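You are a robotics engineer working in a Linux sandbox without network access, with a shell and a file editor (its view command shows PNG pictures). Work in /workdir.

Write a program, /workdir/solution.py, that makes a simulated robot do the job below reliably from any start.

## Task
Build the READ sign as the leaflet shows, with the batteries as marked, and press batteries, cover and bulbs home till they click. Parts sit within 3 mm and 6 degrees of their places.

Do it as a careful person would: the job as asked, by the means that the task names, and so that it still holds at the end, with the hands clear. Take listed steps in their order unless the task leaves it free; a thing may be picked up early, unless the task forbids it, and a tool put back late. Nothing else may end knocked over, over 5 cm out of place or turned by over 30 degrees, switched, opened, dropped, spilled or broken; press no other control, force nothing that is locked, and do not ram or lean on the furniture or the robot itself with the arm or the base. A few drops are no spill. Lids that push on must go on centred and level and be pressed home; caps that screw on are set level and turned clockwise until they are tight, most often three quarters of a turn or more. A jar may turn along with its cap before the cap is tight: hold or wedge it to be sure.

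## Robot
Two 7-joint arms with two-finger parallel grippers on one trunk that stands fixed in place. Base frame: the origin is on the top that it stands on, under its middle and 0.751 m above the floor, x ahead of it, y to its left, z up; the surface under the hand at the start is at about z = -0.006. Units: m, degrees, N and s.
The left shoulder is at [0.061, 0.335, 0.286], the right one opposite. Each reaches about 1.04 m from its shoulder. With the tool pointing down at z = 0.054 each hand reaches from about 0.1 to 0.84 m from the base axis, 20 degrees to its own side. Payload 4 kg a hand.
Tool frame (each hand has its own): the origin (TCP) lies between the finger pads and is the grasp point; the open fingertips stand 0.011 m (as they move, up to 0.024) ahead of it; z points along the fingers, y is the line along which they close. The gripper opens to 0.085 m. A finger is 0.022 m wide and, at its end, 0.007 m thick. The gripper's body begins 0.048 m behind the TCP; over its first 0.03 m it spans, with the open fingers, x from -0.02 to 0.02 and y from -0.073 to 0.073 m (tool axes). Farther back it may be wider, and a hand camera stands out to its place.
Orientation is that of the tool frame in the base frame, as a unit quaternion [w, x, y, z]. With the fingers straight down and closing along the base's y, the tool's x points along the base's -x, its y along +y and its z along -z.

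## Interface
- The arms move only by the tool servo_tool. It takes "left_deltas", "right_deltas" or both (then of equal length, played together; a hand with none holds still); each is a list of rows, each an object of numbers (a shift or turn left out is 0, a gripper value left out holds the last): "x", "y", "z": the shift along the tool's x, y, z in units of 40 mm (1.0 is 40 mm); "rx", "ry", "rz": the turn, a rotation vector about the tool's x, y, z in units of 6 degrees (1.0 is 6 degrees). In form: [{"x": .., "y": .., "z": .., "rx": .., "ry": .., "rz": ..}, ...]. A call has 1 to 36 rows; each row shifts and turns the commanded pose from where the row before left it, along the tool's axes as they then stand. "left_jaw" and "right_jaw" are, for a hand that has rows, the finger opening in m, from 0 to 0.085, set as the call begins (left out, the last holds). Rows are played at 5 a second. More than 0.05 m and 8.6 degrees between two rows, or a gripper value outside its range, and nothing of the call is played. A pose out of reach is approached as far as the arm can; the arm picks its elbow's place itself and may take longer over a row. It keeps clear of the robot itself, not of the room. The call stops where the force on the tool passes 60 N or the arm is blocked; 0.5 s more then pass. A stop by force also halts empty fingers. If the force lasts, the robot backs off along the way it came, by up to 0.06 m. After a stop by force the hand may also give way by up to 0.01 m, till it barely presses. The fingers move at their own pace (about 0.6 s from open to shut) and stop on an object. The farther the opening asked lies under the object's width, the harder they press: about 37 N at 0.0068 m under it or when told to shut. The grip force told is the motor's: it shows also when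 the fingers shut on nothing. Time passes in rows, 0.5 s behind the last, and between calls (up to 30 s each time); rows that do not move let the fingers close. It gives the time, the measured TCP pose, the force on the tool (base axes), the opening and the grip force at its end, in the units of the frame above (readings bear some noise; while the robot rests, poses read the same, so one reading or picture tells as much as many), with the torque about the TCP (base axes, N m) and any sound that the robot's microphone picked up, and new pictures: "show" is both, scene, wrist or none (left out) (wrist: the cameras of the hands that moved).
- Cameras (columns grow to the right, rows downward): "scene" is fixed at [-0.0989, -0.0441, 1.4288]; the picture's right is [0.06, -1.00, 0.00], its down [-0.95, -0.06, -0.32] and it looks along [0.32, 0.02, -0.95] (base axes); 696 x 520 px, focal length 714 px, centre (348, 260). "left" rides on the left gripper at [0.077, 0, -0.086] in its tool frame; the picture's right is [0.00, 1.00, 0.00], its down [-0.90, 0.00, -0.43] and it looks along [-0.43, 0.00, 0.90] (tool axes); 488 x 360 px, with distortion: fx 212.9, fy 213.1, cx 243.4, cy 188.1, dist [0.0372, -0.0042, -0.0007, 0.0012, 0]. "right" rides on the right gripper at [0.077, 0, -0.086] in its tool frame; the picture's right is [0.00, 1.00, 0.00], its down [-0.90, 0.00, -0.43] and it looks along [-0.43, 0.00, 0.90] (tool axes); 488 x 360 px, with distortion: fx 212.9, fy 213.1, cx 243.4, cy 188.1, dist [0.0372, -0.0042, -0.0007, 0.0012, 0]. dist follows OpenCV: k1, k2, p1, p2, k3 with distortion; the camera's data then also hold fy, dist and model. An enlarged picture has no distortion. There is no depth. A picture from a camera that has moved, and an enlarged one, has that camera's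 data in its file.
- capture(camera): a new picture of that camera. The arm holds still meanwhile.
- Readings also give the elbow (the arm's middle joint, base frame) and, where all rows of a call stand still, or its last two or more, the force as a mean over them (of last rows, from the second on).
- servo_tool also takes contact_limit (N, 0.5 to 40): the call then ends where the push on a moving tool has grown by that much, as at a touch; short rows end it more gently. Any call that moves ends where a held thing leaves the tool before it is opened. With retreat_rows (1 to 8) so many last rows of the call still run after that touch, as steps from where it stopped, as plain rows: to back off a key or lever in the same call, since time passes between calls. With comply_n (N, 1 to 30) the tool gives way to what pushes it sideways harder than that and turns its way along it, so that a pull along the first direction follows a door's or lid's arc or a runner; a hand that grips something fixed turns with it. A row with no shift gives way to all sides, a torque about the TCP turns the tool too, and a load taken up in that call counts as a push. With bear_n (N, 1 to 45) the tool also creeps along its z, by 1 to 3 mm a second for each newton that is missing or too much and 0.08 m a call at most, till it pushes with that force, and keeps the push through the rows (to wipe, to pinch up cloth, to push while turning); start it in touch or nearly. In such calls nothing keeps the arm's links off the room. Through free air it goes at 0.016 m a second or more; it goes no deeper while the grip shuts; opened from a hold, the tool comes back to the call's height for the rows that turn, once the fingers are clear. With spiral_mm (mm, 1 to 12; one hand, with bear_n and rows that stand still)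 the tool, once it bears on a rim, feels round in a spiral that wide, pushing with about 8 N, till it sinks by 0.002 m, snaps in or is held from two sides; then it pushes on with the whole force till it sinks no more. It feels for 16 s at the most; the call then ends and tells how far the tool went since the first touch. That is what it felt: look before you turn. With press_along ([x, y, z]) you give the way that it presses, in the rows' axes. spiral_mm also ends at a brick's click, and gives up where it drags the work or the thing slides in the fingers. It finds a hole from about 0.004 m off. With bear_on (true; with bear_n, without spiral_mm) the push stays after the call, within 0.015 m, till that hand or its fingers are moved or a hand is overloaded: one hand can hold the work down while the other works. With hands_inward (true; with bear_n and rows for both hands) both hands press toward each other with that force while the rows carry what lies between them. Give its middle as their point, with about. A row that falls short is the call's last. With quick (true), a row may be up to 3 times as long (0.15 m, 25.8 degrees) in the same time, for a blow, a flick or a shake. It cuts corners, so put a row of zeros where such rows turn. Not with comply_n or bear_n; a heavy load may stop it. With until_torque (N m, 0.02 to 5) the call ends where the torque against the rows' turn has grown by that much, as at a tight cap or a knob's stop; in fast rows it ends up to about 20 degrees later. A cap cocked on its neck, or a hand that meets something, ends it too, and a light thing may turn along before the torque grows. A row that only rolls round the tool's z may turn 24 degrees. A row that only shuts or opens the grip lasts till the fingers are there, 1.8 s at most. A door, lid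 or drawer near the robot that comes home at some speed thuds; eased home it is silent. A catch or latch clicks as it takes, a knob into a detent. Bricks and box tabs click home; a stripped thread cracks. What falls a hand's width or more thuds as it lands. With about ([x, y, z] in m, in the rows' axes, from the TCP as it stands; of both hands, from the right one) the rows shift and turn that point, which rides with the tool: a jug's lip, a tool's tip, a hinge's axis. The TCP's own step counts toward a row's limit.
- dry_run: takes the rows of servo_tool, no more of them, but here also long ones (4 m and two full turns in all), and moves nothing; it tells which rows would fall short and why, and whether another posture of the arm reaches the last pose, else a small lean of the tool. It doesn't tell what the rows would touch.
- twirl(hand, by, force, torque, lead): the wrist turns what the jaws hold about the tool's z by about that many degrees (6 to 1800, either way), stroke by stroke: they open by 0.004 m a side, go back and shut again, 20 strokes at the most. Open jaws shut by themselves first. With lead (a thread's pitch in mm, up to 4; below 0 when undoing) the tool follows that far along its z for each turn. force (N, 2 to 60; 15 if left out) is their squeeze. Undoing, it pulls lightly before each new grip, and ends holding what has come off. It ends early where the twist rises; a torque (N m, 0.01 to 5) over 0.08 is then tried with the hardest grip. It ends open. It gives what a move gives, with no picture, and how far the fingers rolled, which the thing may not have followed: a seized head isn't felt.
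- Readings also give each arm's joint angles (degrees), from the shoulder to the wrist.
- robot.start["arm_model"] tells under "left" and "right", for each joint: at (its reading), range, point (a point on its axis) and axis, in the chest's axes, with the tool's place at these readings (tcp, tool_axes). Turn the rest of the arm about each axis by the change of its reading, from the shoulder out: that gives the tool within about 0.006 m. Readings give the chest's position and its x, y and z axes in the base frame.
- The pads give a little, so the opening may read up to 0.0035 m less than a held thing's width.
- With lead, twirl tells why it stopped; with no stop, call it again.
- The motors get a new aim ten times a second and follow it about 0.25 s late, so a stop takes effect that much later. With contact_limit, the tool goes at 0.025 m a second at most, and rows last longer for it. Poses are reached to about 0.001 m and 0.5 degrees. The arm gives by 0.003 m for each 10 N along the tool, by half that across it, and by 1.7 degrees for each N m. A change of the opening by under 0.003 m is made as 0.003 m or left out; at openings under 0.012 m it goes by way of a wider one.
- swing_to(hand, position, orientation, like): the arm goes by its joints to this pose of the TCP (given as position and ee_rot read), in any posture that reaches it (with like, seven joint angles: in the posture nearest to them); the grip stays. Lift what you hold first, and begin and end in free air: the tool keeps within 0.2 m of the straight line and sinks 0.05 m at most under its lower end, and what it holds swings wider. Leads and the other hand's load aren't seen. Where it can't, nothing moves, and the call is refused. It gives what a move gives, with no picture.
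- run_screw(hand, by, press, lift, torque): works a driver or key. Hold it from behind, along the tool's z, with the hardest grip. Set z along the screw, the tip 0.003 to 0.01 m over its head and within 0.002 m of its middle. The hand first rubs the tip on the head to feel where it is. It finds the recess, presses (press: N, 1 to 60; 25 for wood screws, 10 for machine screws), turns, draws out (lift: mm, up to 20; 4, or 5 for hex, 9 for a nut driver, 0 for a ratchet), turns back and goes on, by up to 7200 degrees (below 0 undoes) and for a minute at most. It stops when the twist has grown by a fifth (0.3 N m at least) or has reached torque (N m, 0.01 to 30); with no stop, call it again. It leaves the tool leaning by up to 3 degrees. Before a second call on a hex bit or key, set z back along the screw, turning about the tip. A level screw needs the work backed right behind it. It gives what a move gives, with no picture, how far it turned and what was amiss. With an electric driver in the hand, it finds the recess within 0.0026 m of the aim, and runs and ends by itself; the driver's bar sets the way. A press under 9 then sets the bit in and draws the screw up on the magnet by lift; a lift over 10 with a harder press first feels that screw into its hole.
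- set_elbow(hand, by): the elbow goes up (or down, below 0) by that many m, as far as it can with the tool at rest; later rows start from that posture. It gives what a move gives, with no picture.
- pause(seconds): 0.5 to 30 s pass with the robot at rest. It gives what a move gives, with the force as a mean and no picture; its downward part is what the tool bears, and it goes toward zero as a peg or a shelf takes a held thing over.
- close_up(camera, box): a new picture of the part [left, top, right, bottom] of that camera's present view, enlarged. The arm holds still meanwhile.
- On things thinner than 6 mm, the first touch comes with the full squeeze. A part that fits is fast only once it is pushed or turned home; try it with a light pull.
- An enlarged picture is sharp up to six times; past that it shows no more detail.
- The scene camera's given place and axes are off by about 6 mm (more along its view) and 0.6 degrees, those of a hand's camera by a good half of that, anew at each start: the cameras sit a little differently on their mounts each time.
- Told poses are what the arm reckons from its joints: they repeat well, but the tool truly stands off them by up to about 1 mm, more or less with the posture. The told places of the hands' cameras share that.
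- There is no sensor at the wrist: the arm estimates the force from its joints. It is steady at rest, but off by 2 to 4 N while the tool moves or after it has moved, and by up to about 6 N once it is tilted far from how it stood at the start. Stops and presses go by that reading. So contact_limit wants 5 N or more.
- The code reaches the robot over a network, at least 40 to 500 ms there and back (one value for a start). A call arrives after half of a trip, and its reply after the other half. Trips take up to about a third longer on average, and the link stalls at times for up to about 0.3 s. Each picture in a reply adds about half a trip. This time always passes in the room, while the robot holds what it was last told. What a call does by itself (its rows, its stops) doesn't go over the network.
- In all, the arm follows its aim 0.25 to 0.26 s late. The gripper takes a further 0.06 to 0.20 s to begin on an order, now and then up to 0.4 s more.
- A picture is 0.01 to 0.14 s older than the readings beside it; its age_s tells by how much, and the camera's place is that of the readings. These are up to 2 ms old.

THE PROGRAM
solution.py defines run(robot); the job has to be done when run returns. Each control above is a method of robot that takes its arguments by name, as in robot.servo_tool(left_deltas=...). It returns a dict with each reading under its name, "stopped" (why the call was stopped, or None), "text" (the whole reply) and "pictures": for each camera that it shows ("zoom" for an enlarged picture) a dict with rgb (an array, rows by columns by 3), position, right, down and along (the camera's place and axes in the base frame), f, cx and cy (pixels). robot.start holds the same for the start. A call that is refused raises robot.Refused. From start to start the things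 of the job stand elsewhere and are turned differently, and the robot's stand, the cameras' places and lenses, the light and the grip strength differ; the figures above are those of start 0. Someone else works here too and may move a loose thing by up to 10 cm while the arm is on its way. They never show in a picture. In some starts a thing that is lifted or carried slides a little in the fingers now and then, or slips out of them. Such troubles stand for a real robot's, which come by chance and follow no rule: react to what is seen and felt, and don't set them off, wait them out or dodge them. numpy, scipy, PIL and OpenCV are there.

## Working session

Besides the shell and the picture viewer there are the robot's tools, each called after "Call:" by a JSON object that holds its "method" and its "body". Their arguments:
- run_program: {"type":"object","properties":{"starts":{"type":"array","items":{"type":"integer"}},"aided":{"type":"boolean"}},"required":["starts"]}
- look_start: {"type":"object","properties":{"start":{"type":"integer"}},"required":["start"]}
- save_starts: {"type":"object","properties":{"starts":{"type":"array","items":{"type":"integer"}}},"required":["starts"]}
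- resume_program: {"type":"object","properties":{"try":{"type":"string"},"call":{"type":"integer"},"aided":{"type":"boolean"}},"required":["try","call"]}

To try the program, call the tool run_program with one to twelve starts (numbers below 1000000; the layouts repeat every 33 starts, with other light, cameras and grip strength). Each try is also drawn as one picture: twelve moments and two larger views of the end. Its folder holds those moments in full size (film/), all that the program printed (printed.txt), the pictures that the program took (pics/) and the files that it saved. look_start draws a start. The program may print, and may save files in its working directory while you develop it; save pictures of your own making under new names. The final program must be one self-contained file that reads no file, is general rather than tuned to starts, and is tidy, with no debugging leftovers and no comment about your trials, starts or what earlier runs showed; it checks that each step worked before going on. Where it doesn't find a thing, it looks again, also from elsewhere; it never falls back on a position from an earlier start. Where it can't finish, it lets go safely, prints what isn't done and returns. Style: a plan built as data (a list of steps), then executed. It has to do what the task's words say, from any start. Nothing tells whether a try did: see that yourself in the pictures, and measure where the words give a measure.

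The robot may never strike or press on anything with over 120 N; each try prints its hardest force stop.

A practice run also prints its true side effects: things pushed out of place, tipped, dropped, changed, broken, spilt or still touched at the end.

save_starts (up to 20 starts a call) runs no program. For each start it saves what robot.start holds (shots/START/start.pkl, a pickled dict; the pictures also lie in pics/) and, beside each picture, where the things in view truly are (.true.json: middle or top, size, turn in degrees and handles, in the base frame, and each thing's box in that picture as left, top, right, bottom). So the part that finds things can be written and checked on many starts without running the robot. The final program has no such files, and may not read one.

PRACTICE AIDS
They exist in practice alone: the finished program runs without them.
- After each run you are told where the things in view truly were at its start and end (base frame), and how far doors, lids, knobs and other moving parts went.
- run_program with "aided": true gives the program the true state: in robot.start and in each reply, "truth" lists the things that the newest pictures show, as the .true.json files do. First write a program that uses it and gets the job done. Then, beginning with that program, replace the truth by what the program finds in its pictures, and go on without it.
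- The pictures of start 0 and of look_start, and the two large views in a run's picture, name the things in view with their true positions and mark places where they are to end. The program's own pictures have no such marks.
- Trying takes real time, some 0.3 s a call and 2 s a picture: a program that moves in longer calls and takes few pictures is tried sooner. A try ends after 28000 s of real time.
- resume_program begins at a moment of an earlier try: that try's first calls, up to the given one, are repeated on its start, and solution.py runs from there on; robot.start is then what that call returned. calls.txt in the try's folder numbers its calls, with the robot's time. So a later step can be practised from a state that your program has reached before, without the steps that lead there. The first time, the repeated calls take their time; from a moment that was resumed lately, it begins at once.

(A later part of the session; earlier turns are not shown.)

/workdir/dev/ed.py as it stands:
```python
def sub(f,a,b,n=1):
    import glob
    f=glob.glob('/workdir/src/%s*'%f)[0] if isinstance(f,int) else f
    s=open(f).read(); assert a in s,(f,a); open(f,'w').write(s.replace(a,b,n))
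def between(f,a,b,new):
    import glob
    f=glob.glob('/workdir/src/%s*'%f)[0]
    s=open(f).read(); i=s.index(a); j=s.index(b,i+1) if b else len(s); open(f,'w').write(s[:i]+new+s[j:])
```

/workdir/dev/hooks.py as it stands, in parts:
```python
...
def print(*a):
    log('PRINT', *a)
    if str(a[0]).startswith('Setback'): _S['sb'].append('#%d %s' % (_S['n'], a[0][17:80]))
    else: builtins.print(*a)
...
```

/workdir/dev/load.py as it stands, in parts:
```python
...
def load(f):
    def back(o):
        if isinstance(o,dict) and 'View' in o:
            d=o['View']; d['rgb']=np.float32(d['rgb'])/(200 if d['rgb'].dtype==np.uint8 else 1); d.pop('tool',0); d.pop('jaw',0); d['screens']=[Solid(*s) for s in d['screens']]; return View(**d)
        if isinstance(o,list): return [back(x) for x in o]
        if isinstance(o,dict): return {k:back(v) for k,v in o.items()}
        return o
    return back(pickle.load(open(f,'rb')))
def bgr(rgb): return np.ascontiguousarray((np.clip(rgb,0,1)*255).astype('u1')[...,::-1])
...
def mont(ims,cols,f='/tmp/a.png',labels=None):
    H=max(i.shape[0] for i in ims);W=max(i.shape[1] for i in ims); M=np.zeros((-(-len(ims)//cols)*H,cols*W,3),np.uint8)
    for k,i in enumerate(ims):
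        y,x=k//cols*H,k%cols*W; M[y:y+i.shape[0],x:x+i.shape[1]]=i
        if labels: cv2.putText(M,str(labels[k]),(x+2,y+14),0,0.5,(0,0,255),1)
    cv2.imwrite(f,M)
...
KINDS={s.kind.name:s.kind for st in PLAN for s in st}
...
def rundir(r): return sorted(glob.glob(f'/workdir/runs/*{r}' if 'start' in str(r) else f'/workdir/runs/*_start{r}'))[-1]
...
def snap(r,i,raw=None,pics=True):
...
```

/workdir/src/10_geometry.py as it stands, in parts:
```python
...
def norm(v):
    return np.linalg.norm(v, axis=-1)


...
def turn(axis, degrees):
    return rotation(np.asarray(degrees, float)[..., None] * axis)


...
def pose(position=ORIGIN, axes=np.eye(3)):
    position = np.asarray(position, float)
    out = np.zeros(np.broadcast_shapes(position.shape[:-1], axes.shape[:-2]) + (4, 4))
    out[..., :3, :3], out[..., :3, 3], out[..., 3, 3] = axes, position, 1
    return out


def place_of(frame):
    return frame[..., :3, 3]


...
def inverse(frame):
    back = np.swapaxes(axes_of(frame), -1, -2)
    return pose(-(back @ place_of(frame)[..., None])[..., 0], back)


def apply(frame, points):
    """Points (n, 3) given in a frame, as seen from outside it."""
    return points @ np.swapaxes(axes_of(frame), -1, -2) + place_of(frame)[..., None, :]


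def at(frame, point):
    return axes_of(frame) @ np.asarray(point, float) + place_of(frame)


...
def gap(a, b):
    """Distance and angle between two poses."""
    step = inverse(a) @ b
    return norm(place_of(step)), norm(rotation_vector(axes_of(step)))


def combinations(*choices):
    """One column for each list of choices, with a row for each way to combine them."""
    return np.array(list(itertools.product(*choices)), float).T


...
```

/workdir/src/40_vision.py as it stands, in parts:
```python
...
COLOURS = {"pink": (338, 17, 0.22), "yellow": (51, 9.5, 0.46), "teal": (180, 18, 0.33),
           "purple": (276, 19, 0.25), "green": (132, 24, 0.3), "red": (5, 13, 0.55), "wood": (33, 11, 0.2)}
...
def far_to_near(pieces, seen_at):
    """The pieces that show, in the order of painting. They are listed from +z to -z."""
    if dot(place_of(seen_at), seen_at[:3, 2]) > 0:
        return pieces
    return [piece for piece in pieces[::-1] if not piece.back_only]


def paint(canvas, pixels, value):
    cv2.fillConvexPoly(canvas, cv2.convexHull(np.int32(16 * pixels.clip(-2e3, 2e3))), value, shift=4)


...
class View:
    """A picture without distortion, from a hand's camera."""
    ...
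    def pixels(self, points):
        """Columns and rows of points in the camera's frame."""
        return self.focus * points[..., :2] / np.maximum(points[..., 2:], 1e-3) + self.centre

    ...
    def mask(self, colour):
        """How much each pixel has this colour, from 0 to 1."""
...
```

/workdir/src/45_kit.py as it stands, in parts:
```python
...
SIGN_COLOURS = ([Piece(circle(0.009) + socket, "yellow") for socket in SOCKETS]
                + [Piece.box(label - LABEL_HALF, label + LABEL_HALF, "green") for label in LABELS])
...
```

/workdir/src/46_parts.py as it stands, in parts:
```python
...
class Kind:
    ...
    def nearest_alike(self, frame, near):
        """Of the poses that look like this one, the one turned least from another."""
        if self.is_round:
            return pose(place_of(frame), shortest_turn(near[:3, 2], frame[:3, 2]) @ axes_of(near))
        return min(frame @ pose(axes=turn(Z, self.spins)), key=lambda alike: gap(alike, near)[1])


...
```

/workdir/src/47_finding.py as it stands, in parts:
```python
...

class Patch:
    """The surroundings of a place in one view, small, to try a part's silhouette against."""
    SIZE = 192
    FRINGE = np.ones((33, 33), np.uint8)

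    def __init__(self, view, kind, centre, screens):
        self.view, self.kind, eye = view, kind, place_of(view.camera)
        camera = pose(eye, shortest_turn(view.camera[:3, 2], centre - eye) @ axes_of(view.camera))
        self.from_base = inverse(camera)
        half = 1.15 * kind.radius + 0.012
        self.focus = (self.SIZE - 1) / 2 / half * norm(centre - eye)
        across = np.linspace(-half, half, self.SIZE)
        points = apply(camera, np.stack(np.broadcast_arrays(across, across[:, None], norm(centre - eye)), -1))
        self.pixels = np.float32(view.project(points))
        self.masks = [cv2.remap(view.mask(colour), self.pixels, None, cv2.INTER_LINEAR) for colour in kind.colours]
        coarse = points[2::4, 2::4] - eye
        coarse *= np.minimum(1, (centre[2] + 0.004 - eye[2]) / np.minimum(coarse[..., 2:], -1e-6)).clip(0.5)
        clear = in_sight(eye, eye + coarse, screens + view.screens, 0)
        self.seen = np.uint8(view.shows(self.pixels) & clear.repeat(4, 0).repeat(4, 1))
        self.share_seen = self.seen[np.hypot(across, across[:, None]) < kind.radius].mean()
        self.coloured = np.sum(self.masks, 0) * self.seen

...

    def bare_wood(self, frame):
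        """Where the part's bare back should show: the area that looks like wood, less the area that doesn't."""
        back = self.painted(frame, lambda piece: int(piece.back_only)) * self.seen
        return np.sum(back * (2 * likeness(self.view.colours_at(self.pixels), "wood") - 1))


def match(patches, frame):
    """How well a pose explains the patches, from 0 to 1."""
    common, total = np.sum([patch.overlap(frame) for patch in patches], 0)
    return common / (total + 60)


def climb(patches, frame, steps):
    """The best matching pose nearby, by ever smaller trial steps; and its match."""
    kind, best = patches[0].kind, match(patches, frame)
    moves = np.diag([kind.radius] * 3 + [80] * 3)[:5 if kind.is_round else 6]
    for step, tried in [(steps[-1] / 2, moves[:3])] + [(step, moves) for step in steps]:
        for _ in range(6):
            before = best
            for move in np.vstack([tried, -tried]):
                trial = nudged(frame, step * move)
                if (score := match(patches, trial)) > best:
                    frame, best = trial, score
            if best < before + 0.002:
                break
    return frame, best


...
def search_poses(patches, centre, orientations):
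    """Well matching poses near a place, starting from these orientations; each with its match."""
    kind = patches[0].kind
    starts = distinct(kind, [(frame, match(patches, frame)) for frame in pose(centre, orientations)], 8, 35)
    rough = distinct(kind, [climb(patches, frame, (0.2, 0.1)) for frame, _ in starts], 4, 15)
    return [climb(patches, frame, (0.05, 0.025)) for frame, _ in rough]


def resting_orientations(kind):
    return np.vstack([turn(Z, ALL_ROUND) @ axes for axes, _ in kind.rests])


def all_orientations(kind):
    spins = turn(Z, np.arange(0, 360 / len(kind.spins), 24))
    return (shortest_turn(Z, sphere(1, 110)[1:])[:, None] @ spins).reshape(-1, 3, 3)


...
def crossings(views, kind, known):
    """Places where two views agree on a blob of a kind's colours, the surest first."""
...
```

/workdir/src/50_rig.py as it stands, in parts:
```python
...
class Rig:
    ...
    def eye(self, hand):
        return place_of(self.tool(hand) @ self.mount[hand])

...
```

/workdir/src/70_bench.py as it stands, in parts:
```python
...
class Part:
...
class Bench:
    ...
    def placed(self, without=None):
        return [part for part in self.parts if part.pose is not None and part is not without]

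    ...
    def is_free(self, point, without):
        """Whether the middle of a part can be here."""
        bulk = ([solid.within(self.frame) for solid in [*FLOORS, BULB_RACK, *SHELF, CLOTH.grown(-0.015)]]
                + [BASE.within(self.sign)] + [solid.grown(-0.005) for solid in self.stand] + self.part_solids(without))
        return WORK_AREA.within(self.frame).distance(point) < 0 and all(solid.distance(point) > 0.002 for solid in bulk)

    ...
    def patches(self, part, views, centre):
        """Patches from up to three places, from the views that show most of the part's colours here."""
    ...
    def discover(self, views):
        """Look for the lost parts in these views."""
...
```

```bash
cd /workdir && cat src/90_builder.py
```

```text
# ---------------------------------------------------------------- doing the job

class Builder:
    """Works through the plan, one seat at a time, and recovers from setbacks."""
    TOUCH = 7
    HOVER = 0.009  # the height over a seat's rim at which a part is lined up
    TRIES = 14  # for each seat

    def __init__(self, rig):
        self.rig, self.lookout = rig, Lookout(rig)
        self.bench = self.lookout.bench
        self.planner = Planner(rig, self.bench)
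        self.carrying = None  # the move of the part in the fingers

    def open_seats(self, step):
        return [seat for seat in step if all(part.seat is not seat for part in self.bench.parts)]

    def do_step(self, step):
        """Fill the seats of one step of the plan; tells whether all are filled."""
        tries = dict.fromkeys(step, 0)
        while seats := [seat for seat in self.open_seats(step) if tries[seat] < self.TRIES]:
            seat = min(seats, key=lambda seat: tries[seat] // 4)
            tries[seat] += 1
            try:
                self.empty_hands()
                self.work_on(seat)
            except Setback as setback:
                print(f"Setback with the {seat.kind.name}: {setback}")
                self.stand_back()
        return not self.open_seats(step)

    def work_on(self, seat):
        """Do the next thing toward having a part fast in this seat."""
        bench, kind = self.bench, seat.kind
        self.lookout.search(kind)
        part = self.part_for(seat)
        self.lookout.inspect(part)
        height, clicks = bench.height_in(seat, part), self.rig.clicks
        is_home = height < 0.002 and (not kind.clicks or part.presses >= 2)
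        if not is_home:
            if np.isfinite(height) and part.presses < 2:
                self.press(part, seat)
            elif move := self.planner.move_into(part, seat):
                self.pick(move)
                clicks = self.rig.clicks
                self.insert(move)
            else:
                return self.make_way(part, seat)
        if is_home or kind.clicks and self.rig.clicks > clicks:
            part.seat, part.pose = seat, bench.home(seat)

    def part_for(self, seat):
        """The part that is in a seat already, or else the handiest of its kind that is in none."""
        bench = self.bench
        others = [other for step in PLAN for other in step if other.kind is seat.kind and other is not seat]
        parts = [part for part in bench.parts if part.kind is seat.kind and part.is_loose
                 and all(np.isinf(bench.height_in(other, part)) for other in others)]
        if not parts:
            raise Setback("it is nowhere to be seen")
        return min(parts, key=lambda part: (bench.height_in(seat, part),
                                            gap(part.pose, bench.home(seat))[0] + 0.02 * len(part.failed_grips)))

    def make_way(self, part, seat):
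        """Lay a part where it is easier to take, or clear away what hinders it, or drag it into the open."""
        planner = self.planner
        move = planner.move_halfway(part, seat)
        suspects = [] if move else planner.obstacles(part, seat) + [part]
        for suspect in suspects:
            if suspect is not part:
                self.lookout.inspect(suspect)
            if move := planner.move_aside(suspect):
                break
        if move:
            self.pick(move)
            self.lay_down(move)
        else:
            self.drag(min(suspects, key=lambda suspect: len(suspect.failed_grips)))

    # Carrying.

    def pick(self, move):
        rig, part, hand, grip = self.rig, move.part, move.hand, move.grip
        _, raised, *_, start = way_out(grip.tool)
        part.failed_grips.append(grip.tool)
        rig.park(OTHER[hand], self.bench.solids())
        rig.hold(hand, jaw=grip.opening)
        rig.go(hand, start, self.bench.solids())
        self.lookout.confirm(hand, part)
        if rig.glide(hand, raised, 0.005, contact_limit=self.TOUCH):
            rig.glide(hand, grip.tool, 0.003, contact_limit=self.TOUCH)
        if gap(rig.tool(hand), grip.tool)[0] > 0.002:
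            raise Setback("the fingers met something on their way down")
        rig.hold(hand, 2, jaw=0)
        if rig.jaw(hand) < grip.width - 0.005:
            rig.hold(hand, jaw=grip.opening)
            raise Setback("the fingers missed it")
        part.pose, part.is_carried, self.carrying = None, True, move
        rig.load[hand] = moved_balls(inverse(grip.in_part), part.kind.balls)
        for target in (raised, start):
            rig.glide(hand, target, 0.005)
            self.check_grip()

    def check_grip(self):
        rig, move = self.rig, self.carrying
        if rig.state["stopped"]:
            rig.hold(move.hand, 2)
        if rig.jaw(move.hand) < 0.006:
            move.part.lose(place_of(rig.tool(move.hand) @ inverse(move.grip.in_part)))
            self.carrying, rig.load[move.hand] = None, NO_LOAD
            raise Setback(f"the {move.part.kind.name} slipped out of the fingers")

    def lower(self, move):
        """Lower the held part till it touches; tells how far above its goal it is then."""
        rig, hand, level = self.rig, move.hand, (move.goal @ move.grip.in_part)[2, 3]
        rig.glide(hand, shifted(rig.aim[hand], (level - rig.tool(hand)[2, 3] - 0.002) * Z), 0.0015,
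                  contact_limit=self.TOUCH - 1)
        self.check_grip()
        return rig.tool(hand)[2, 3] - level

    def let_go(self, move):
        rig, part, hand = self.rig, move.part, move.hand
        part.pose, part.is_carried, part.presses = rig.tool(hand) @ inverse(move.grip.in_part), False, 0
        self.carrying, rig.load[hand] = None, NO_LOAD
        rig.hold(hand, 2, jaw=max(move.grip.width, rig.jaw(hand)) + RELEASE)
        rig.withdraw(hand, self.bench.solids())

    def lay_down(self, move):
        self.rig.go(move.hand, shifted(move.goal @ move.grip.in_part, ABOVE * Z), self.bench.solids())
        self.lower(move)
        self.let_go(move)

    # Fitting.

    def line_up(self, move):
        """Bring the held part to hover right above its seat, by what the cameras see of both."""
        rig, hand, kind = self.rig, move.hand, move.part.kind
        for looks in range(4):
            goal = self.planner.goal_for(move, *self.planner.seat_goals(move.seat), 0.4 * kind.engaged)
            if goal is None:
                raise Setback("it does not go into its seat the way that it is held")
            move.goal = goal
            hover = shifted(goal @ move.grip.in_part, (kind.entry + self.HOVER) * Z)
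            distance, angle = gap(rig.tool(hand), hover)
            if distance > 0.015 or angle > 15:
                rig.withdraw(hand, self.bench.solids())
                rig.go(hand, shifted(goal @ move.grip.in_part, ABOVE * Z), self.bench.solids())
            rig.glide(hand, hover, 0.003, contact_limit=2 * self.TOUCH)
            self.check_grip()
            if looks and distance < 0.004 and angle < 4:
                return
            self.lookout.locate_held(move)
            rig.load[hand] = moved_balls(inverse(move.grip.in_part), kind.balls)
        raise Setback("it does not keep still in the fingers")

    def insert(self, move):
        rig, hand, kind, clicks = self.rig, move.hand, move.part.kind, self.rig.clicks
        for attempt in range(3):
            self.line_up(move)
            height = self.lower(move)
            if height > kind.engaged and attempt:
                before = rig.tool(hand)[2, 3]
                rig.bear(hand, 6, 2, spiral_mm=2)
                height += rig.tool(hand)[2, 3] - before
            if height < kind.engaged or rig.clicks > clicks:
                break
        else:
            raise Setback("it does not find its way into the seat")
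        for force in (14, 24, 33) if kind.clicks else (8,):
            if rig.clicks == clicks:
                rig.bear(hand, force, 6)
        self.let_go(move)

    def touch(self, hand, tool):
        """Set the shut fingertips down on something."""
        self.rig.park(OTHER[hand], self.bench.solids())
        self.rig.hold(hand, jaw=0)
        self.rig.go(hand, shifted(tool, ABOVE * Z), self.bench.solids())
        self.rig.glide(hand, shifted(tool, -0.002 * Z), 0.002, contact_limit=self.TOUCH - 1)

    def lift_off(self, hand):
        self.rig.glide(hand, shifted(self.rig.tool(hand), ABOVE * Z), 0.008)

    def press(self, part, seat):
        """Press a part home with the fingertips, harder and harder till it clicks."""
        rig, clicks = self.rig, self.rig.clicks
        part.pose = self.bench.home(seat)
        hand, tool = self.planner.press(part)
        self.touch(hand, tool)
        for force in (20, 33, 45) if part.kind.clicks else (15,):
            if rig.clicks == clicks:
                rig.bear(hand, force, 6)
        if part.kind.clicks and rig.clicks == clicks:
            rig.glide(hand, shifted(rig.tool(hand), -0.018 * Z), 0.001)
        part.presses += 1
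        self.lift_off(hand)

    def drag(self, part):
        hand, tool, shift = self.planner.drag(part)
        part.failed_grips.append(tool)
        self.touch(hand, tool)
        self.rig.bear(hand, 5, 12, shift)
        part.pose = shifted(part.pose, shift / 2)
        self.lift_off(hand)

    # Getting out of trouble.

    def empty_hands(self):
        """Lay down what is still in the fingers."""
        if move := self.carrying:
            rig, planner = self.rig, self.planner
            rig.hold(move.hand, 2)
            self.check_grip()
            goal = planner.goal_for(move, *planner.spare_goals(move.part, place_of(rig.tool(move.hand))))
            move.goal = move.grip.tool @ inverse(move.grip.in_part) if goal is None else goal
            self.lay_down(move)

    def stand_back(self):
        """Bring both hands out into the open, and the empty ones out of the way."""
        for hand in HANDS + HANDS[:1]:
            with suppress(Setback):
                self.rig.withdraw(hand, self.bench.solids())
                if not len(self.rig.load[hand]):
                    self.rig.park(hand, self.bench.solids())

    def finish(self):
        """Let go of everything, if need be right below the hand, and stand back."""
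        with suppress(Setback):
            self.empty_hands()
        if move := self.carrying:
            with suppress(Setback):
                self.lower(move)
                self.let_go(move)
        self.stand_back()


def run(robot):
    try:
        builder = Builder(Rig(robot))
    except Setback as setback:
        print(f"Nothing is done: {setback}")
        return
    for step in PLAN:
        if not builder.do_step(step):
            break
    builder.finish()
    missing = [seat.kind.name for step in PLAN for seat in builder.open_seats(step)]
    print("Not done: " + ", ".join(missing) if missing else "The sign is built.")
```

```bash
cd /workdir && dev/lg 47 | grep -n "slipped" ; dev/lg 47 | awk '/#300 /,0' | head -90; ls runs/017_start47 runs/017_start47/film
```

```text
287:PRINT Setback with the letter A: the letter A slipped out of the fingers
 #300 swing r t702 [ 315.8 -265.3 160.2] [ 61 33 32 112 9 68 -119] w23.2 
 #301 swing r t706 [ 377.7 -374.3 178.7] [ -5 24 42 120 -45 71 -76] w23.2 
 #304 swing r t710 [ 344.8 -298.7 184.8] [ 8 20 0 109 1 69 -37] w23.2 
 track_sign S48 . -> True 0s sign [0.2 0.3 0. ] -0.02
 measure S49 <letter A [ 348.1 -331.8 48.8] z[ 90 179]> . -> True 1s
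 review S50 . -> None 0s
 move S51 <letter A [ 348.1 -331.8 48.8] z[ 90 179]> . . -> <right lean 0/0 w18+12 tip[-1. 19. 0.] c0.6> 0s
 pick <right lean 0/0 w18+12 tip[-1. 19. 0.] c0.6>
 #307 servo r t712 [ 344.7 -298.9 184.8] F[-1.9, 2.1, -1.3] w30.4 {'right_jaw': 0.03} 
 #308 swing r t716 [ 348.2 -331. 157.5] [ 0 10 0 127 0 42 -90] w30.4 
 review S52 . -> None 0s
 #311 servo r t719 [ 348.3 -330.7 107.4] F[-0.7, 2.2, -3.2] w30.4 
 #312 servo r t721 [ 348.2 -330.5 92.4] F[-2.4, 3.2, -2.2] w30.4 
 #313 servo r t722 [ 348.3 -330.5 92.5] F[-2.2, 3.1, -1.8] w18.0 {'right_jaw': 0.0} 
 #314 servo r t723 [ 348.2 -330.4 107.8] F[-1.6, 2.3, -3.1] w18.0 
 #315 servo r t726 [ 348.1 -330.8 157.6] F[-1.8, 0.6, -1.0] w18.0 
 insert <right lean 0/0 w18+12 tip[-1. 19. 0.] c0.6>
 goal_for S53 <right lean 0/0 w18+12 tip[-1. 19. 0.] c0.6> . . 0.0028 -> . 0s
 #316 swing r t727 [ 320. -285.3 156.5] [ 7 7 -2 131 0 41 -101] w0.0 STOP stopped (right hand): the held thing left the tool {'stopped (right hand)': 'the held thing left the tool; the commanded pose is now the measured one'}
 go failed S54
PRINT Setback with the letter A: the right arm stopped on its way: stopped (right hand): the held thing left the tool 
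 #317 servo r t728 [ 320.4 -285.7 156.5] F[-2.5, 4.2, -2.0] w0.0 
PRINT Setback with the letter A: the letter A slipped out of the fingers
 #318 swing r t738 [ 270.1 -559.9 300.5] [-33 1 14 106 0 71 77] w0.0 
work_on seat5
 #319 swing r t743 [ 265.7 -214.9 245.2] [ 58 6 -5 122 26 73 17] w0.0 
 #321 swing r t748 [ 267.6 -359.2 245.4] [ 22 -13 64 133 -20 61 -41] w0.0 
 #323 swing r t751 [ 356.1 -286.5 261.3] [ 6 15 1 100 -2 82 -5] w0.0 
 review S55 . -> None <letter D None> 0s
 discover S56 . -> None <letter D [ 231.8 -329.8 49.7] z[104 178]> 4s
 survey .
 #325 swing r t759 [ 227.8 -441. 270.8] [-33 -25 0 133 0 56 -56] w0.0 
 #328 swing r t765 [ 229.9 -295.9 270.4] [ 38 -23 0 132 16 66 -134] w0.0 
 #331 swing r t769 [ 232.4 -150.9 270.8] [ -11 -11 -63 119 5 64 -144] w0.0 
 #334 swing r t777 [ 182.9 -135.9 251.6] [ 51 -19 -28 136 19 48 0] w0.0 
 #337 swing l t782 [186.1 138.2 251.2] [ 49 -19 -28 137 19 47 2] w19.5 
 #340 swing l t785 [200.4 230.2 266. ] [ 78 -22 0 135 24 69 5] w19.5 
 #343 swing l t793 [240.8 300.3 268.7] [ 28 -22 -2 132 14 63 -127] w19.5 
 #346 swing l t796 [347.4 369.8 269.5] [ 1 9 1 105 8 78 -91] w19.5 
 #349 swing l t798 [344.9 225. 269. ] [ 22 13 0 100 2 81 -112] w19.5 
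 #352 swing l t801 [342.3 81.1 269.1] [ 38 22 -1 87 -1 85 -129] w19.5 
 #355 swing l t803 [339.7 -63. 268.6] [ 51 36 0 64 -5 94 -139] w19.5 
 #358 swing l t815 [270.1 559.8 300. ] [-42 1 5 106 0 72 78] w19.5 
 #359 swing r t820 [ 337.5 -208.3 270.9] [ 11 9 -1 105 -10 76 79] w0.0 
 #362 swing r t823 [ 334.3 -352.5 270.2] [ -9 8 1 106 -5 79 102] w0.0 
 #365 swing r t825 [ 332.4 -496.8 270.4] [-31 15 0 97 0 82 121] w0.0 
 #368 swing r t827 [ 329.7 -641.2 269.9] [-47 26 0 80 3 87 134] w0.0 
 review S57 . -> None 1s
 discover S58 . -> None 3s
 survey .
 #371 swing r t838 [ 312.7 -633.1 212. ] [-82 15 2 135 -77 48 26] w0.0 
 #374 swing r t845 [ 328.9 -572.2 230.3] [-76 10 2 132 -61 53 -82] w0.0 
 #377 swing r t847 [ 346.1 -485.4 219.2] [-71 13 0 133 -57 59 -93] w0.0 
 #380 swing r t853 [ 347.2 -314.3 219. ] [ 1 23 0 101 -1 82 0] w0.0 
 #381 swing r t858 [ 348.3 -143.6 220.2] [ 73 16 0 128 55 60 94] w0.0 
 #384 swing r t860 [336. -57.1 230.3] [ 79 14 0 126 61 53 84] w0.0 
 #387 swing r t866 [ 269.6 -560.1 299.9] [ 37 6 94 107 -6 72 89] w0.0 
 #388 swing l t871 [338.5 28.7 229. ] [ 44 24 -45 121 69 70 77] w19.5 
 #391 swing l t875 [386.3 243.2 258. ] [ 19 -11 -1 136 17 24 116] w19.5 
 #394 swing l t879 [389.5 392.3 257.9] [ 54 -27 55 136 33 31 131] w19.5 
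 #397 swing l t891 [345.1 542.5 228.6] [-72 8 2 136 -66 50 -82] w19.5 
 #400 swing l t896 [178.6 453.5 251.6] [-30 1 -13 123 16 78 -77] w19.5 
 #403 swing l t907 [175.3 431.3 251.3] [-31 4 0 120 5 82 116] w19.5 
 #406 swing l t911 [162.8 228.1 265.2] [ 25 -2 -4 122 -7 82 62] w19.5 
 #409 swing l t913 [170.9 131.3 252.2] [ 26 4 -6 119 -20 74 64] w19.5 
 #412 swing r t919 [ 168.4 -148.3 252.6] [ 29 2 0 121 -20 75 67] w0.0 
 #415 swing r t921 [ 155.6 -244.7 266.4] [ 27 -4 0 123 -5 83 64] w0.0 
 #418 swing r t925 [ 163.5 -447.9 253.3] [-28 3 6 120 7 81 120] w0.0 
 #421 swing r t927 [ 160.7 -598.1 252.5] [-53 16 0 104 15 82 136] w0.0 
 #424 swing r t930 [ 158.5 -748.2 252.8] [-63 32 0 79 18 88 148] w0.0 
 review S59 . -> None 0s
 discover S60 . -> None 0s
PRINT Setback with the letter A: it is nowhere to be seen
 #427 swing l t935 [269.6 560.8 300.2] [-27 1 21 106 0 72 78] w19.5 
 #428 swing r t939 [ 270.5 -560.1 300.3] [-46 1 1 106 0 71 77] w0.0 
work_on seat5
 survey .
 #429 swing r t944 [ 190. -494. 267.7] [-82 -12 3 129 -23 67 3] w0.0 
 #432 swing r t952 [ 230.3 -296.1 270.3] [ 38 -23 0 132 15 66 -133] w0.0 
 #435 swing r t956 [ 232.8 -151.2 270.4] [ -11 -11 -62 119 5 64 -144] w0.0 
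 #438 swing r t965 [ 182.4 -136.2 252.2] [ 51 -19 -28 136 19 48 0] w0.0 
 #441 swing l t970 [186.5 138. 251.5] [ 49 -19 -28 136 19 48 2] w19.5 
 #444 swing l t972 [200.3 230.1 266.1] [ 78 -22 0 135 24 69 4] w19.5 
 #447 swing l t980 [240.8 300.1 269. ] [ 28 -22 -2 132 14 63 -126] w19.5 
 #450 swing l t984 [347.4 370.8 269.1] [ 1 9 1 105 7 78 -91] w19.5 
 #453 swing l t986 [344.3 225.2 268.8] [ 22 13 0 101 2 80 -112] w19.5 
 #456 swing l t988 [342.5 81. 269.3] [ 39 22 -1 87 -1 85 -128] w19.5 
 #459 swing l t990 [340.1 -63.2 268.7] [ 51 36 0 64 -5 93 -139] w19.5 
 #462 swing l t1003 [269.9 560. 300.3] [-42 1 5 106 0 71 78] w19.5 
 #463 swing r t1007 [ 337.3 -208.3 270.7] [ 14 9 2 105 -11 76 80] w0.0 
runs/017_start47:
calls.txt
film
film.png
log.txt
pics
printed.txt
snaps.pkl
solution.py
truths.pkl

runs/017_start47/film:
00_0s.png
01_68s.png
02_133s.png
03_235s.png
04_364s.png
05_587s.png
06_907s.png
07_1182s.png
08_1459s.png
09_1717s.png
10_2128s.png
11_2513s.png
```

```bash
cd /workdir && cat > /tmp/t.py <<'E'
exec(open('dev/load.py').read())
name,b,a=snap(47,56)
views=a[0]
mont([bgr(v.rgb) for v in views],2)
print([v.rgb.shape for v in views])
E
python3 /tmp/t.py; dev/lg 47 | awk '/#430 /,0' | grep -v "swing" | head -70
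```

```text
[(360, 488, 3), (360, 488, 3), (360, 488, 3)]
```

View /tmp/a.png

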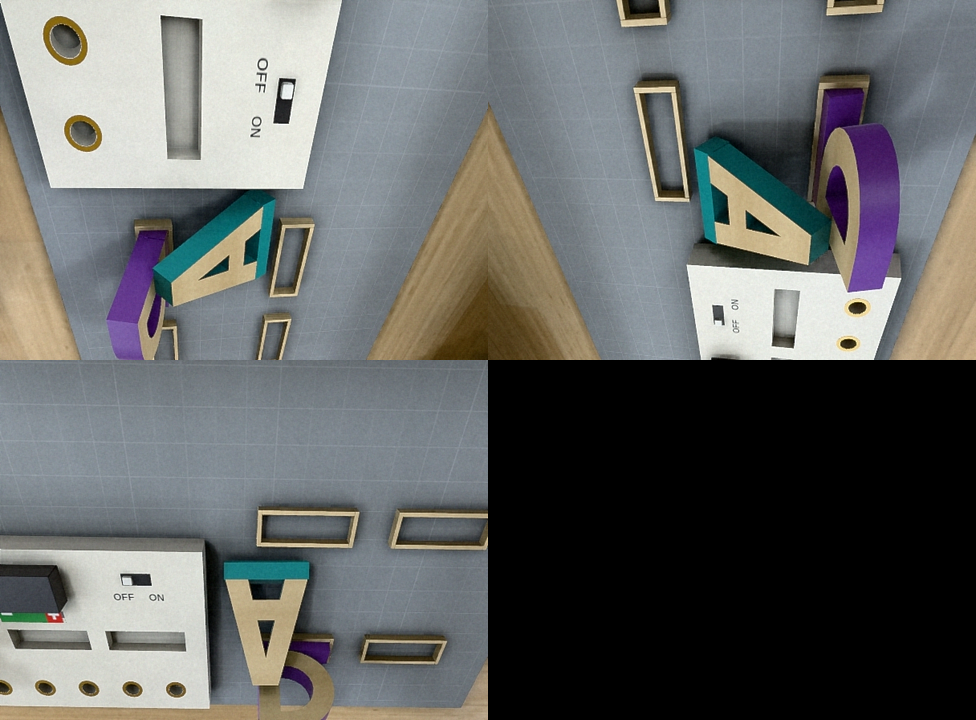

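```bash
cd /workdir && dev/lg 47 | awk '/#429 /,0' | grep -v "swing" | head -70; cat > /tmp/t.py <<'E'
exec(open('dev/load.py').read())
name,b,a=snap(47,56)
views=a[0]
T=pickle.load(open(rundir(47)+'/truths.pkl','rb'))
k=[k for k in T if k>=views[0].number][:3]
for kk in k:
    for t in T[kk]:
        if 'letter' in str(t): print(kk,t)
part=[p for p in b.parts if p.kind.name=='letter A'][0]
known = [(SIGN_COLOURS, b.sign)] + [(other.kind.pieces, other.pose) for other in b.placed()]
for c in crossings(views,part.kind,known):
    print(c*1e3,b.is_free(c,part))
    P=b.patches(part,views,c); print([p.coloured.sum() for p in P])
    found=search_poses(P,c,resting_orientations(part.kind)); print([(place_of(f)*1e3,s) for f,s in found])
    f,s=max(found,key=lambda x:x[1])
    found=search_poses(P,place_of(f),all_orientations(part.kind)); print([(place_of(f)*1e3,s) for f,s in found])
E
python3 /tmp/t.py
```

```text
 review S61 . -> None 1s
 discover S62 . -> None 3s
 survey .
 review S63 . -> None 0s
 discover S64 . -> None 0s
PRINT Setback with the letter A: it is nowhere to be seen
work_on seat6
 inspect <letter D [ 231.8 -329.8 49.7] z[104 178]>
 track_sign S65 . -> True 0s sign [-0.1 -0.3 0. ] 0.00
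 measure S66 <letter D [ 232.1 -330. 49.3] z[105 179]> . -> True 1s
 review S67 . -> None 0s
 move S68 <letter D [ 232.1 -330. 49.3] z[105 179]> . . -> <right lean 20/35 w62+12 tip[ 0. -0.8 5.5] c5.8> 1s
 pick <right lean 20/35 w62+12 tip[ 0. -0.8 5.5] c5.8>
 #542 servo r t1147 [ 227.4 -296.5 185.7] F[-3.4, 1.4, -1.6] w74.1 {'right_jaw': 0.074} 
 review S69 . -> None 0s
 #546 servo r t1153 [ 233. -330.3 79.9] F[-0.4, 2.1, -1.1] w74.1 
 #547 servo r t1154 [ 233.3 -330.1 64.3] F[-1.2, 2.9, -1.7] w74.1 
 #548 servo r t1156 [ 233.4 -330. 64.7] F[-1.1, 3.1, -1.5] w62.0 {'right_jaw': 0.0} 
 #549 servo r t1157 [ 233.6 -330.5 79.2] F[-2.7, 2.3, -2.3] w62.0 
 #550 servo r t1160 [ 250.5 -329.7 126.8] F[-2.1, 1.8, -3.3] w62.0 
 insert <right lean 20/35 w62+12 tip[ 0. -0.8 5.5] c5.8>
 goal_for S70 <right lean 20/35 w62+12 tip[ 0. -0.8 5.5] c5.8> . . 0.0028 -> . 0s
 #552 servo r t1164 [ 270.1 -205.5 100. ] F[-1.6, 1.2, -0.1] w62.0 
 fit_held S71 letter D <fit [128 135 58]/[199 174 87]> in tool [-0.4 0. 0.5] [-0.1 0.2 -0.1] sign 0.99 [-0.2 0. ] 0.04 1s
 goal_for S72 <right lean 20/35 w62+12 tip[-0. -0.4 4.9] c5.8> . . 0.0028 -> . 0s
 #564 servo r t1192 [ 271.1 -206. 100. ] F[-2.1, 2.1, -1.3] w62.0 
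 lower <right lean 20/35 w62+12 tip[-0. -0.4 4.9] c5.8>
 #565 servo r t1196 [ 270.8 -206.1 79.6] F[-2.4, 4.2, 1.6] w62.0 
 lower -> 0.0000 0s
 #566 servo r t1198 [ 270.9 -206.1 79.6] F[-2.7, 3.6, 7.3] w62.0 {'bear_n': 8} 
 let_go <right lean 20/35 w62+12 tip[-0. -0.4 4.9] c5.8>
 #567 servo r t1199 [ 270.8 -206.1 79.6] F[-2.2, 3.9, -1.7] w67.6 {'right_jaw': 0.067} 
 #568 servo r t1203 [ 309.2 -206.9 128.7] F[-2.8, 1.8, -0.6] w67.6 
work_on seat6
 inspect <letter D [ 265. -206. 64.9] z[ 89 179]>
 track_sign S73 . -> True 0s sign [ 0.2 -0. 0. ] -0.04
 measure S74 <letter D [ 265.1 -205.8 64.2] z[ 90 178]> . -> True 3s
 review S75 . -> None 0s
work_on seat5
 survey .
 review S76 . -> None 1s
 discover S77 . -> None <letter A [ 313.2 -311. 8.7] z[ 84 -33]> 3s
 inspect <letter A [ 313.2 -311. 8.7] z[ 84 -33]>
 track_sign S78 . -> True 0s sign [0.3 0.3 0. ] -0.08
 measure S79 <letter A [ 313.2 -311. 8.7] z[ 84 -33]> . -> False 2s
 review S80 . -> None 0s
PRINT Setback with the letter A: the letter A or something near it has moved
work_on seat5
 review S81 . -> None 0s
 discover S82 . -> None 2s
 survey .
 review S83 . -> None 1s
 discover S84 . -> None <letter A [ 315.2 -305.8 20.9] z[ 84 -29]> 4s
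 inspect <letter A [ 315.2 -305.8 20.9] z[ 84 -29]>
 track_sign S85 . -> True 0s sign [-1. 0.7 0. ] 0.03
 measure S86 <letter A [ 315.2 -305.8 20.9] z[ 84 -29]> . -> False 2s
 review S87 . -> None 0s
PRINT Setback with the letter A: the letter A or something near it has moved
work_on seat5
 review S88 . -> None 0s
 discover S89 . -> None 2s
 survey .
 review S90 . -> None 1s
 discover S91 . -> None 4s
 survey .
 review S92 . -> None 0s
 discover S93 . -> None 0s
PRINT Setback with the letter A: it is nowhere to be seen
work_on seat5
 survey .
131 {'name': 'teal letter', 'centre': [0.284, -0.304, 0.035], 'size': [0.064, 0.018, 0.094], 'yaw': -90.0, 'tilt': 55, 'foot_top_z': [0.001, 0.07]}
131 {'name': 'yellow letter', 'centre': [0.268, -0.046, 0.065], 'size': [0.064, 0.018, 0.094], 'yaw': -91.0, 'tilt': 0, 'foot_top_z': [0.018, 0.112]}
131 {'name': 'purple letter', 'centre': [0.232, -0.33, 0.049], 'size': [0.064, 0.018, 0.094], 'yaw': -91.0, 'tilt': 15, 'foot_top_z': [0.002, 0.097]}
131 {'name': 'pink letter', 'centre': [0.269, 0.034, 0.065], 'size': [0.064, 0.018, 0.094], 'yaw': -91.0, 'tilt': 0, 'foot_top_z': [0.018, 0.112]}
132 {'name': 'teal letter', 'centre': [0.284, -0.304, 0.035], 'size': [0.064, 0.018, 0.094], 'yaw': -90.0, 'tilt': 55, 'foot_top_z': [0.001, 0.07]}
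132 {'name': 'yellow letter', 'centre': [0.268, -0.046, 0.065], 'size': [0.064, 0.018, 0.094], 'yaw': -91.0, 'tilt': 0, 'foot_top_z': [0.018, 0.112]}
132 {'name': 'purple letter', 'centre': [0.232, -0.33, 0.049], 'size': [0.064, 0.018, 0.094], 'yaw': -91.0, 'tilt': 15, 'foot_top_z': [0.002, 0.097]}
132 {'name': 'pink letter', 'centre': [0.269, 0.034, 0.065], 'size': [0.064, 0.018, 0.094], 'yaw': -91.0, 'tilt': 0, 'foot_top_z': [0.018, 0.112]}
133 {'name': 'teal letter', 'centre': [0.284, -0.304, 0.035], 'size': [0.064, 0.018, 0.094], 'yaw': -90.0, 'tilt': 55, 'foot_top_z': [0.001, 0.07]}
133 {'name': 'yellow letter', 'centre': [0.268, -0.046, 0.065], 'size': [0.064, 0.018, 0.094], 'yaw': -91.0, 'tilt': 0, 'foot_top_z': [0.018, 0.112]}
133 {'name': 'purple letter', 'centre': [0.232, -0.33, 0.049], 'size': [0.064, 0.018, 0.094], 'yaw': -91.0, 'tilt': 15, 'foot_top_z': [0.002, 0.097]}
133 {'name': 'pink letter', 'centre': [0.269, 0.034, 0.065], 'size': [0.064, 0.018, 0.094], 'yaw': -91.0, 'tilt': 0, 'foot_top_z': [0.018, 0.112]}
[ 291.61 -304.96   11.1 ] True
[np.float32(3704.7974), np.float32(3894.669), np.float32(1951.8092)]
[(array([ 294.6 , -317.85,   -8.62]), np.float64(0.42430810324641005)), (array([ 308.47, -290.27,   -0.27]), np.float64(0.4189782483819493)), (array([ 281.79, -305.11,   21.57]), np.float64(0.4078508827565291)), (array([ 291.1 , -286.42,  -15.78]), np.float64(0.38608690573528387))]
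[(array([ 291.71, -300.52,  -16.4 ]), np.float64(0.4724339366749607)), (array([ 302.54, -319.34,  -12.96]), np.float64(0.45938348549810376)), (array([ 298.24, -311.71,  -19.51]), np.float64(0.46388914134652015)), (array([ 296.67, -313.14,   -0.75]), np.float64(0.3766629226055557))]
```

```bash
cd /workdir && cat > dev/syn.py <<'E'
exec(open('dev/load.py').read())
import colorsys
name,b0,a=snap(47,56); V0=a[0]
def rgb_of(c):
    if c=='dark': return (0.08,0.08,0.09)
    if c is None: return (0.72,0.6,0.4)
    return colorsys.hsv_to_rgb(COLOURS[c][0]/360,0.8,0.55)
def render(v,kind,T,rng):
    im=np.zeros_like(v.rgb); im[:]=(0.6,0.45,0.27)
    def pt(P,c): 
        L=apply(inverse(v.camera),P)
        paint(im,v.pixels(L),c)
    for y in np.arange(-.43,.43,.043):
        for x in (-.095,.005,.105): 
            P=apply(b0.frame,combinations([x,x+.1],[y,y+.043],[0]).T)
            if apply(inverse(v.camera),P)[:,2].min()>.03: pt(P,(0.42,0.46,0.52))
    for p in far_to_near(kind.pieces,inverse(v.camera)@T): pt(apply(T,p.points),rgb_of(p.colour))
    im=cv2.GaussianBlur(im,(0,0),.8)+rng.normal(0,.01,im.shape).astype('f4')
    return View(v.hand,im.clip(0,1),v.focus,v.centre,v.camera,[])
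def cases(names,n,seed=0):
    rng=np.random.default_rng(seed)
    for i in range(n):
        kind=KINDS[names[i%len(names)]]
        base=[turn(X,180),turn(X,180),np.eye(3),turn(X,90)@turn(Z,90)][rng.integers(4)]
        R=turn(Z,rng.uniform(0,360))@turn(X,rng.choice([0,rng.uniform(0,15),rng.uniform(15,55)]))@turn(Z,rng.uniform(0,360))@base
        p=at(b0.frame,[rng.uniform(0.0,.09),rng.uniform(-.27,-.24),0]); p[2]-=(kind.points@R.T)[:,2].min()
        T=pose(p,R); yield kind,T,[render(v,kind,T,rng) for v in V0]
if __name__=='__main__':
    ok=0;n=int(sys.argv[1]); t=time.time()
    for kind,T,views in cases(['letter '+c for c in 'READ'],n,int(sys.argv[2])):
        b=copy.copy(b0); part=Part(kind); b.parts=[part]; b.discover(views)
        g=None if part.pose is None else gap(kind.nearest_alike(part.pose,T),T)
        good=g is not None and g[0]<.008 and g[1]<12; ok+=good
        if not good: print(kind.name,'face z %.2f'%T[2,2],g)
    print(ok,n,(time.time()-t)/n)
E
OMP_NUM_THREADS=1 python3 dev/syn.py 40 0 & OMP_NUM_THREADS=1 python3 dev/syn.py 40 1 > /tmp/o1; wait; cat /tmp/o1
```

```text
letter D face z -0.92 None
letter R face z -0.93 (np.float64(0.06288516023600367), np.float64(179.5599495450443))
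letter A face z -0.81 None
letter R face z -0.99 None
letter E face z -1.00 None
letter A face z -0.98 None
letter E face z -0.64 (np.float64(0.025269068507367175), np.float64(39.14128718650382))
letter A face z -1.00 None
letter R face z -1.00 None
31 40 1.2887694776058196
letter R face z -1.00 None
letter R face z -1.00 None
letter A face z -1.00 None
letter R face z -0.98 None
letter E face z -1.00 None
letter R face z -0.98 None
letter A face z -0.99 (np.float64(0.051145740804432696), np.float64(148.53067441611378))
letter D face z -1.00 None
letter R face z -1.00 None
letter E face z -1.00 None
letter A face z -0.98 None
letter E face z -0.98 None
letter A face z -1.00 None
letter D face z -1.00 None
letter R face z -1.00 None
letter E face z -0.69 None
24 40 1.2814471960067748
```

```bash
cd /workdir && cat > /tmp/t.py <<'E'
__name__='x'
exec(open('dev/syn.py').read())
ims=[]
for kind,T,views in cases(['letter '+c for c in 'READ'],24,1):
    b=copy.copy(b0); part=Part(kind); b.parts=[part]; b.discover(views)
    g=None if part.pose is None else gap(kind.nearest_alike(part.pose,T),T)
    if g is not None and g[0]<.008 and g[1]<12: continue
    part.pose=None
    C=crossings(views,kind,[])
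    P=b.patches(part,views,place_of(T))
    print(kind.name,'cross',[int(1e3*norm(c-place_of(T))) for c in C],[int(p.coloured.sum()) for p in P],'true match %.2f'%match(P,T))
    ims+=[cv2.resize(bgr(v.rgb),None,fx=.5,fy=.5) for v in views]
mont(ims[:18],6)
E
python3 /tmp/t.py
```

```text
letter R cross [26] [3603, 3048, 2759] true match 0.93
letter R cross [35, 39, 38] [3857, 2928, 2364] true match 0.92
letter A cross [39, 30, 34] [3503, 2815, 2118] true match 0.89
letter R cross [39, 124] [3599, 3202, 2646] true match 0.92
letter E cross [38, 42, 43] [3807, 2983, 2666] true match 0.88
letter R cross [40, 40, 36, 35] [3955, 2727, 2413] true match 0.93
letter A cross [40, 35] [3286, 2795, 2549] true match 0.89
letter D cross [35, 39, 40] [3875, 2942, 2236] true match 0.91
letter R cross [39, 35, 38, 78, 45, 28, 61, 87] [3679, 2881, 2540] true match 0.93
letter E cross [39, 33, 37, 33] [3810, 3175, 2579] true match 0.87
letter A cross [37, 39, 39] [3321, 2660, 2150] true match 0.87
```

View /tmp/a.png

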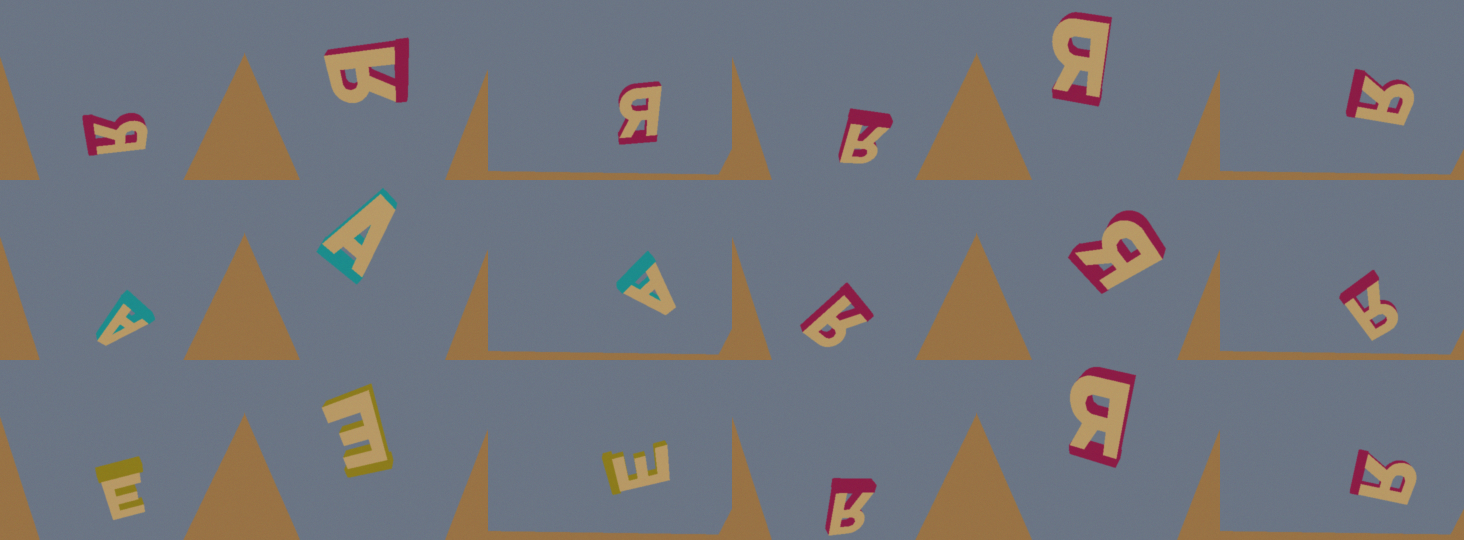

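```bash
cd /workdir && cp -r src /tmp/src_017 && cat > /tmp/e.py <<'E'
exec(open('dev/ed.py').read())
sub(47,'''class Patch:
''','''def area_under(image, stencil):
    return image[stencil].sum()


def areas_under(image, stencil):
    """The same, coarsely, with the stencil's middle on each fourth pixel of the image."""
    image, stencil = (cv2.resize(np.float32(full), None, fx=0.25, fy=0.25, interpolation=cv2.INTER_AREA)
                      for full in (image, stencil))
    return 16 * cv2.filter2D(image, -1, stencil, borderType=cv2.BORDER_CONSTANT)


class Patch:
''')
sub(47,'''        self.masks = [cv2.remap(view.mask(colour), self.pixels, None, cv2.INTER_LINEAR) for colour in kind.colours]
''','')
between(47,'''        self.coloured = np.sum''','''    def bare_wood''','''        self.masks = [self.seen * cv2.remap(view.mask(colour), self.pixels, None, cv2.INTER_LINEAR)
                      for colour in kind.colours]
        self.coloured = np.sum(self.masks, 0)

    def flat(self, local):
        """Columns and rows of points in the patch's own camera frame."""
        return self.focus * local[:, :2] / local[:, 2:] + (self.SIZE - 1) / 2

    def painted(self, frame, number):
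        """The part's silhouette, filled with a number for each piece."""
        seen_at, canvas = self.from_base @ frame, np.zeros_like(self.seen)
        for piece in far_to_near(self.kind.pieces, seen_at):
            paint(canvas, self.flat(piece.points @ seen_at[:3, :3].T + seen_at[:3, 3]), number(piece))
        return canvas

    def overlap(self, frame, area=area_under):
        """The areas that the silhouette and the colours near it have in common, and in all."""
        canvas = self.painted(frame, lambda piece: [None, *self.kind.colours].index(piece.colour))
        fringe = (cv2.dilate(canvas, self.FRINGE) > 0) & (canvas == 0)
        return np.array([sum(area(mask, canvas == i + 1) for i, mask in enumerate(self.masks)),
                         area(self.seen, canvas > 0) + area(self.coloured, fringe)])

''')
between(47,'''    common, total = np.sum([patch.overlap''','''def climb''','''    common, total = sum(patch.overlap(frame) for patch in patches)
    return common / (total + 60)


def best_places(patches, centre, orientations):
    """For each orientation, roughly the best matching pose round a place; and its match."""
    places = centre + combinations(*[np.linspace(-0.8, 0.8, 17) * patches[0].kind.radius] * 3).T
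    cells = [np.int32(patch.flat(apply(patch.from_base, places)) / 4 + 0.625).clip(0, patch.SIZE // 4 - 1).T
             for patch in patches]
    for axes in orientations:
        common, total = sum(patch.overlap(pose(centre, axes), areas_under)[:, rows, columns]
                            for patch, (columns, rows) in zip(patches, cells))
        scores = common / (total + 60)
        yield pose(places[scores.argmax()], axes), scores.max()


''')
sub(47,'''[(frame, match(patches, frame)) for frame in pose(centre, orientations)], 8, 35)''','''best_places(patches, centre, orientations), 8, 35)''')
E
python3 /tmp/e.py; OMP_NUM_THREADS=1 python3 dev/syn.py 40 0 & OMP_NUM_THREADS=1 python3 dev/syn.py 40 1 > /tmp/o1; wait; cat /tmp/o1
```

```text
letter A face z -0.81 None
letter E face z -1.00 None
letter A face z -1.00 None
37 40 3.6212342858314512
letter R face z -1.00 None
letter A face z -1.00 None
38 40 1.700593101978302
```

```bash
cd /workdir && cat > /tmp/t.py <<'E'
__name__='x'
exec(open('dev/syn.py').read())
for kind,T,views in cases(['letter '+c for c in 'READ'],40,int(sys.argv[1])):
    if T[2,2]>-.7: continue
    b=copy.copy(b0); part=Part(kind); b.parts=[part]; b.discover(views)
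    g=None if part.pose is None else gap(kind.nearest_alike(part.pose,T),T)
    if g is not None and g[0]<.008 and g[1]<12: continue
    part.pose=None
    C=crossings(views,kind,[])
    P=b.patches(part,views,place_of(T))
    print(kind.name,'%.2f'%T[2,2],'cross',[(int(1e3*norm(c-place_of(T))),int(1e3*c[2]),b.is_free(c,part)) for c in C],[int(p.coloured.sum()) for p in P],'true match %.2f'%match(P,T))
    for c in C[:2]:
        P=b.patches(part,views,c)
        print('  ',[(int(1e3*gap(f,T)[0]),int(gap(f,T)[1]),round(float(s),2)) for f,s in search_poses(P,c,resting_orientations(kind))])
E
OMP_NUM_THREADS=1 python3 /tmp/t.py 0 & OMP_NUM_THREADS=1 python3 /tmp/t.py 1 > /tmp/o1; wait; cat /tmp/o1
```

```text
letter A -0.81 cross [(40, 20, True), (46, -6, False), (24, 37, True), (57, -16, np.False_), (38, 5, True)] [2841, 2837, 2219] true match 0.90
   [(63, 172, 0.53), (47, 134, 0.44), (62, 108, 0.45), (85, 176, 0.44)]
   [(101, 55, 0.6), (97, 145, 0.51), (98, 36, 0.49), (92, 98, 0.5)]
letter E -1.00 cross [(38, 0, False), (36, -7, False)] [3450, 2917, 2633] true match 0.87
   [(1, 1, 0.85), (30, 122, 0.37), (16, 168, 0.37), (93, 116, 0.39)]
   [(101, 105, 0.69), (81, 21, 0.59), (56, 175, 0.56), (57, 177, 0.58)]
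letter A -1.00 cross [(44, -21, np.False_), (31, -9, np.False_), (33, -4, False)] [3351, 3067, 2779] true match 0.90
   [(71, 126, 0.78), (5, 6, 0.77), (58, 130, 0.66), (39, 176, 0.68)]
   [(62, 15, 0.81), (106, 117, 0.78), (101, 122, 0.74), (89, 174, 0.74)]
letter R -1.00 cross [(26, -4, False)] [3603, 3048, 2759] true match 0.93
   [(73, 138, 0.68), (54, 90, 0.61), (56, 176, 0.6), (73, 166, 0.57)]
letter A -1.00 cross [(46, -21, np.False_), (32, -8, np.False_), (37, -8, np.False_)] [3406, 2924, 2708] true match 0.90
   [(103, 127, 0.8), (50, 2, 0.77), (94, 131, 0.73), (68, 174, 0.72)]
   [(72, 7, 0.77), (60, 128, 0.71), (61, 179, 0.71), (65, 119, 0.68)]
```

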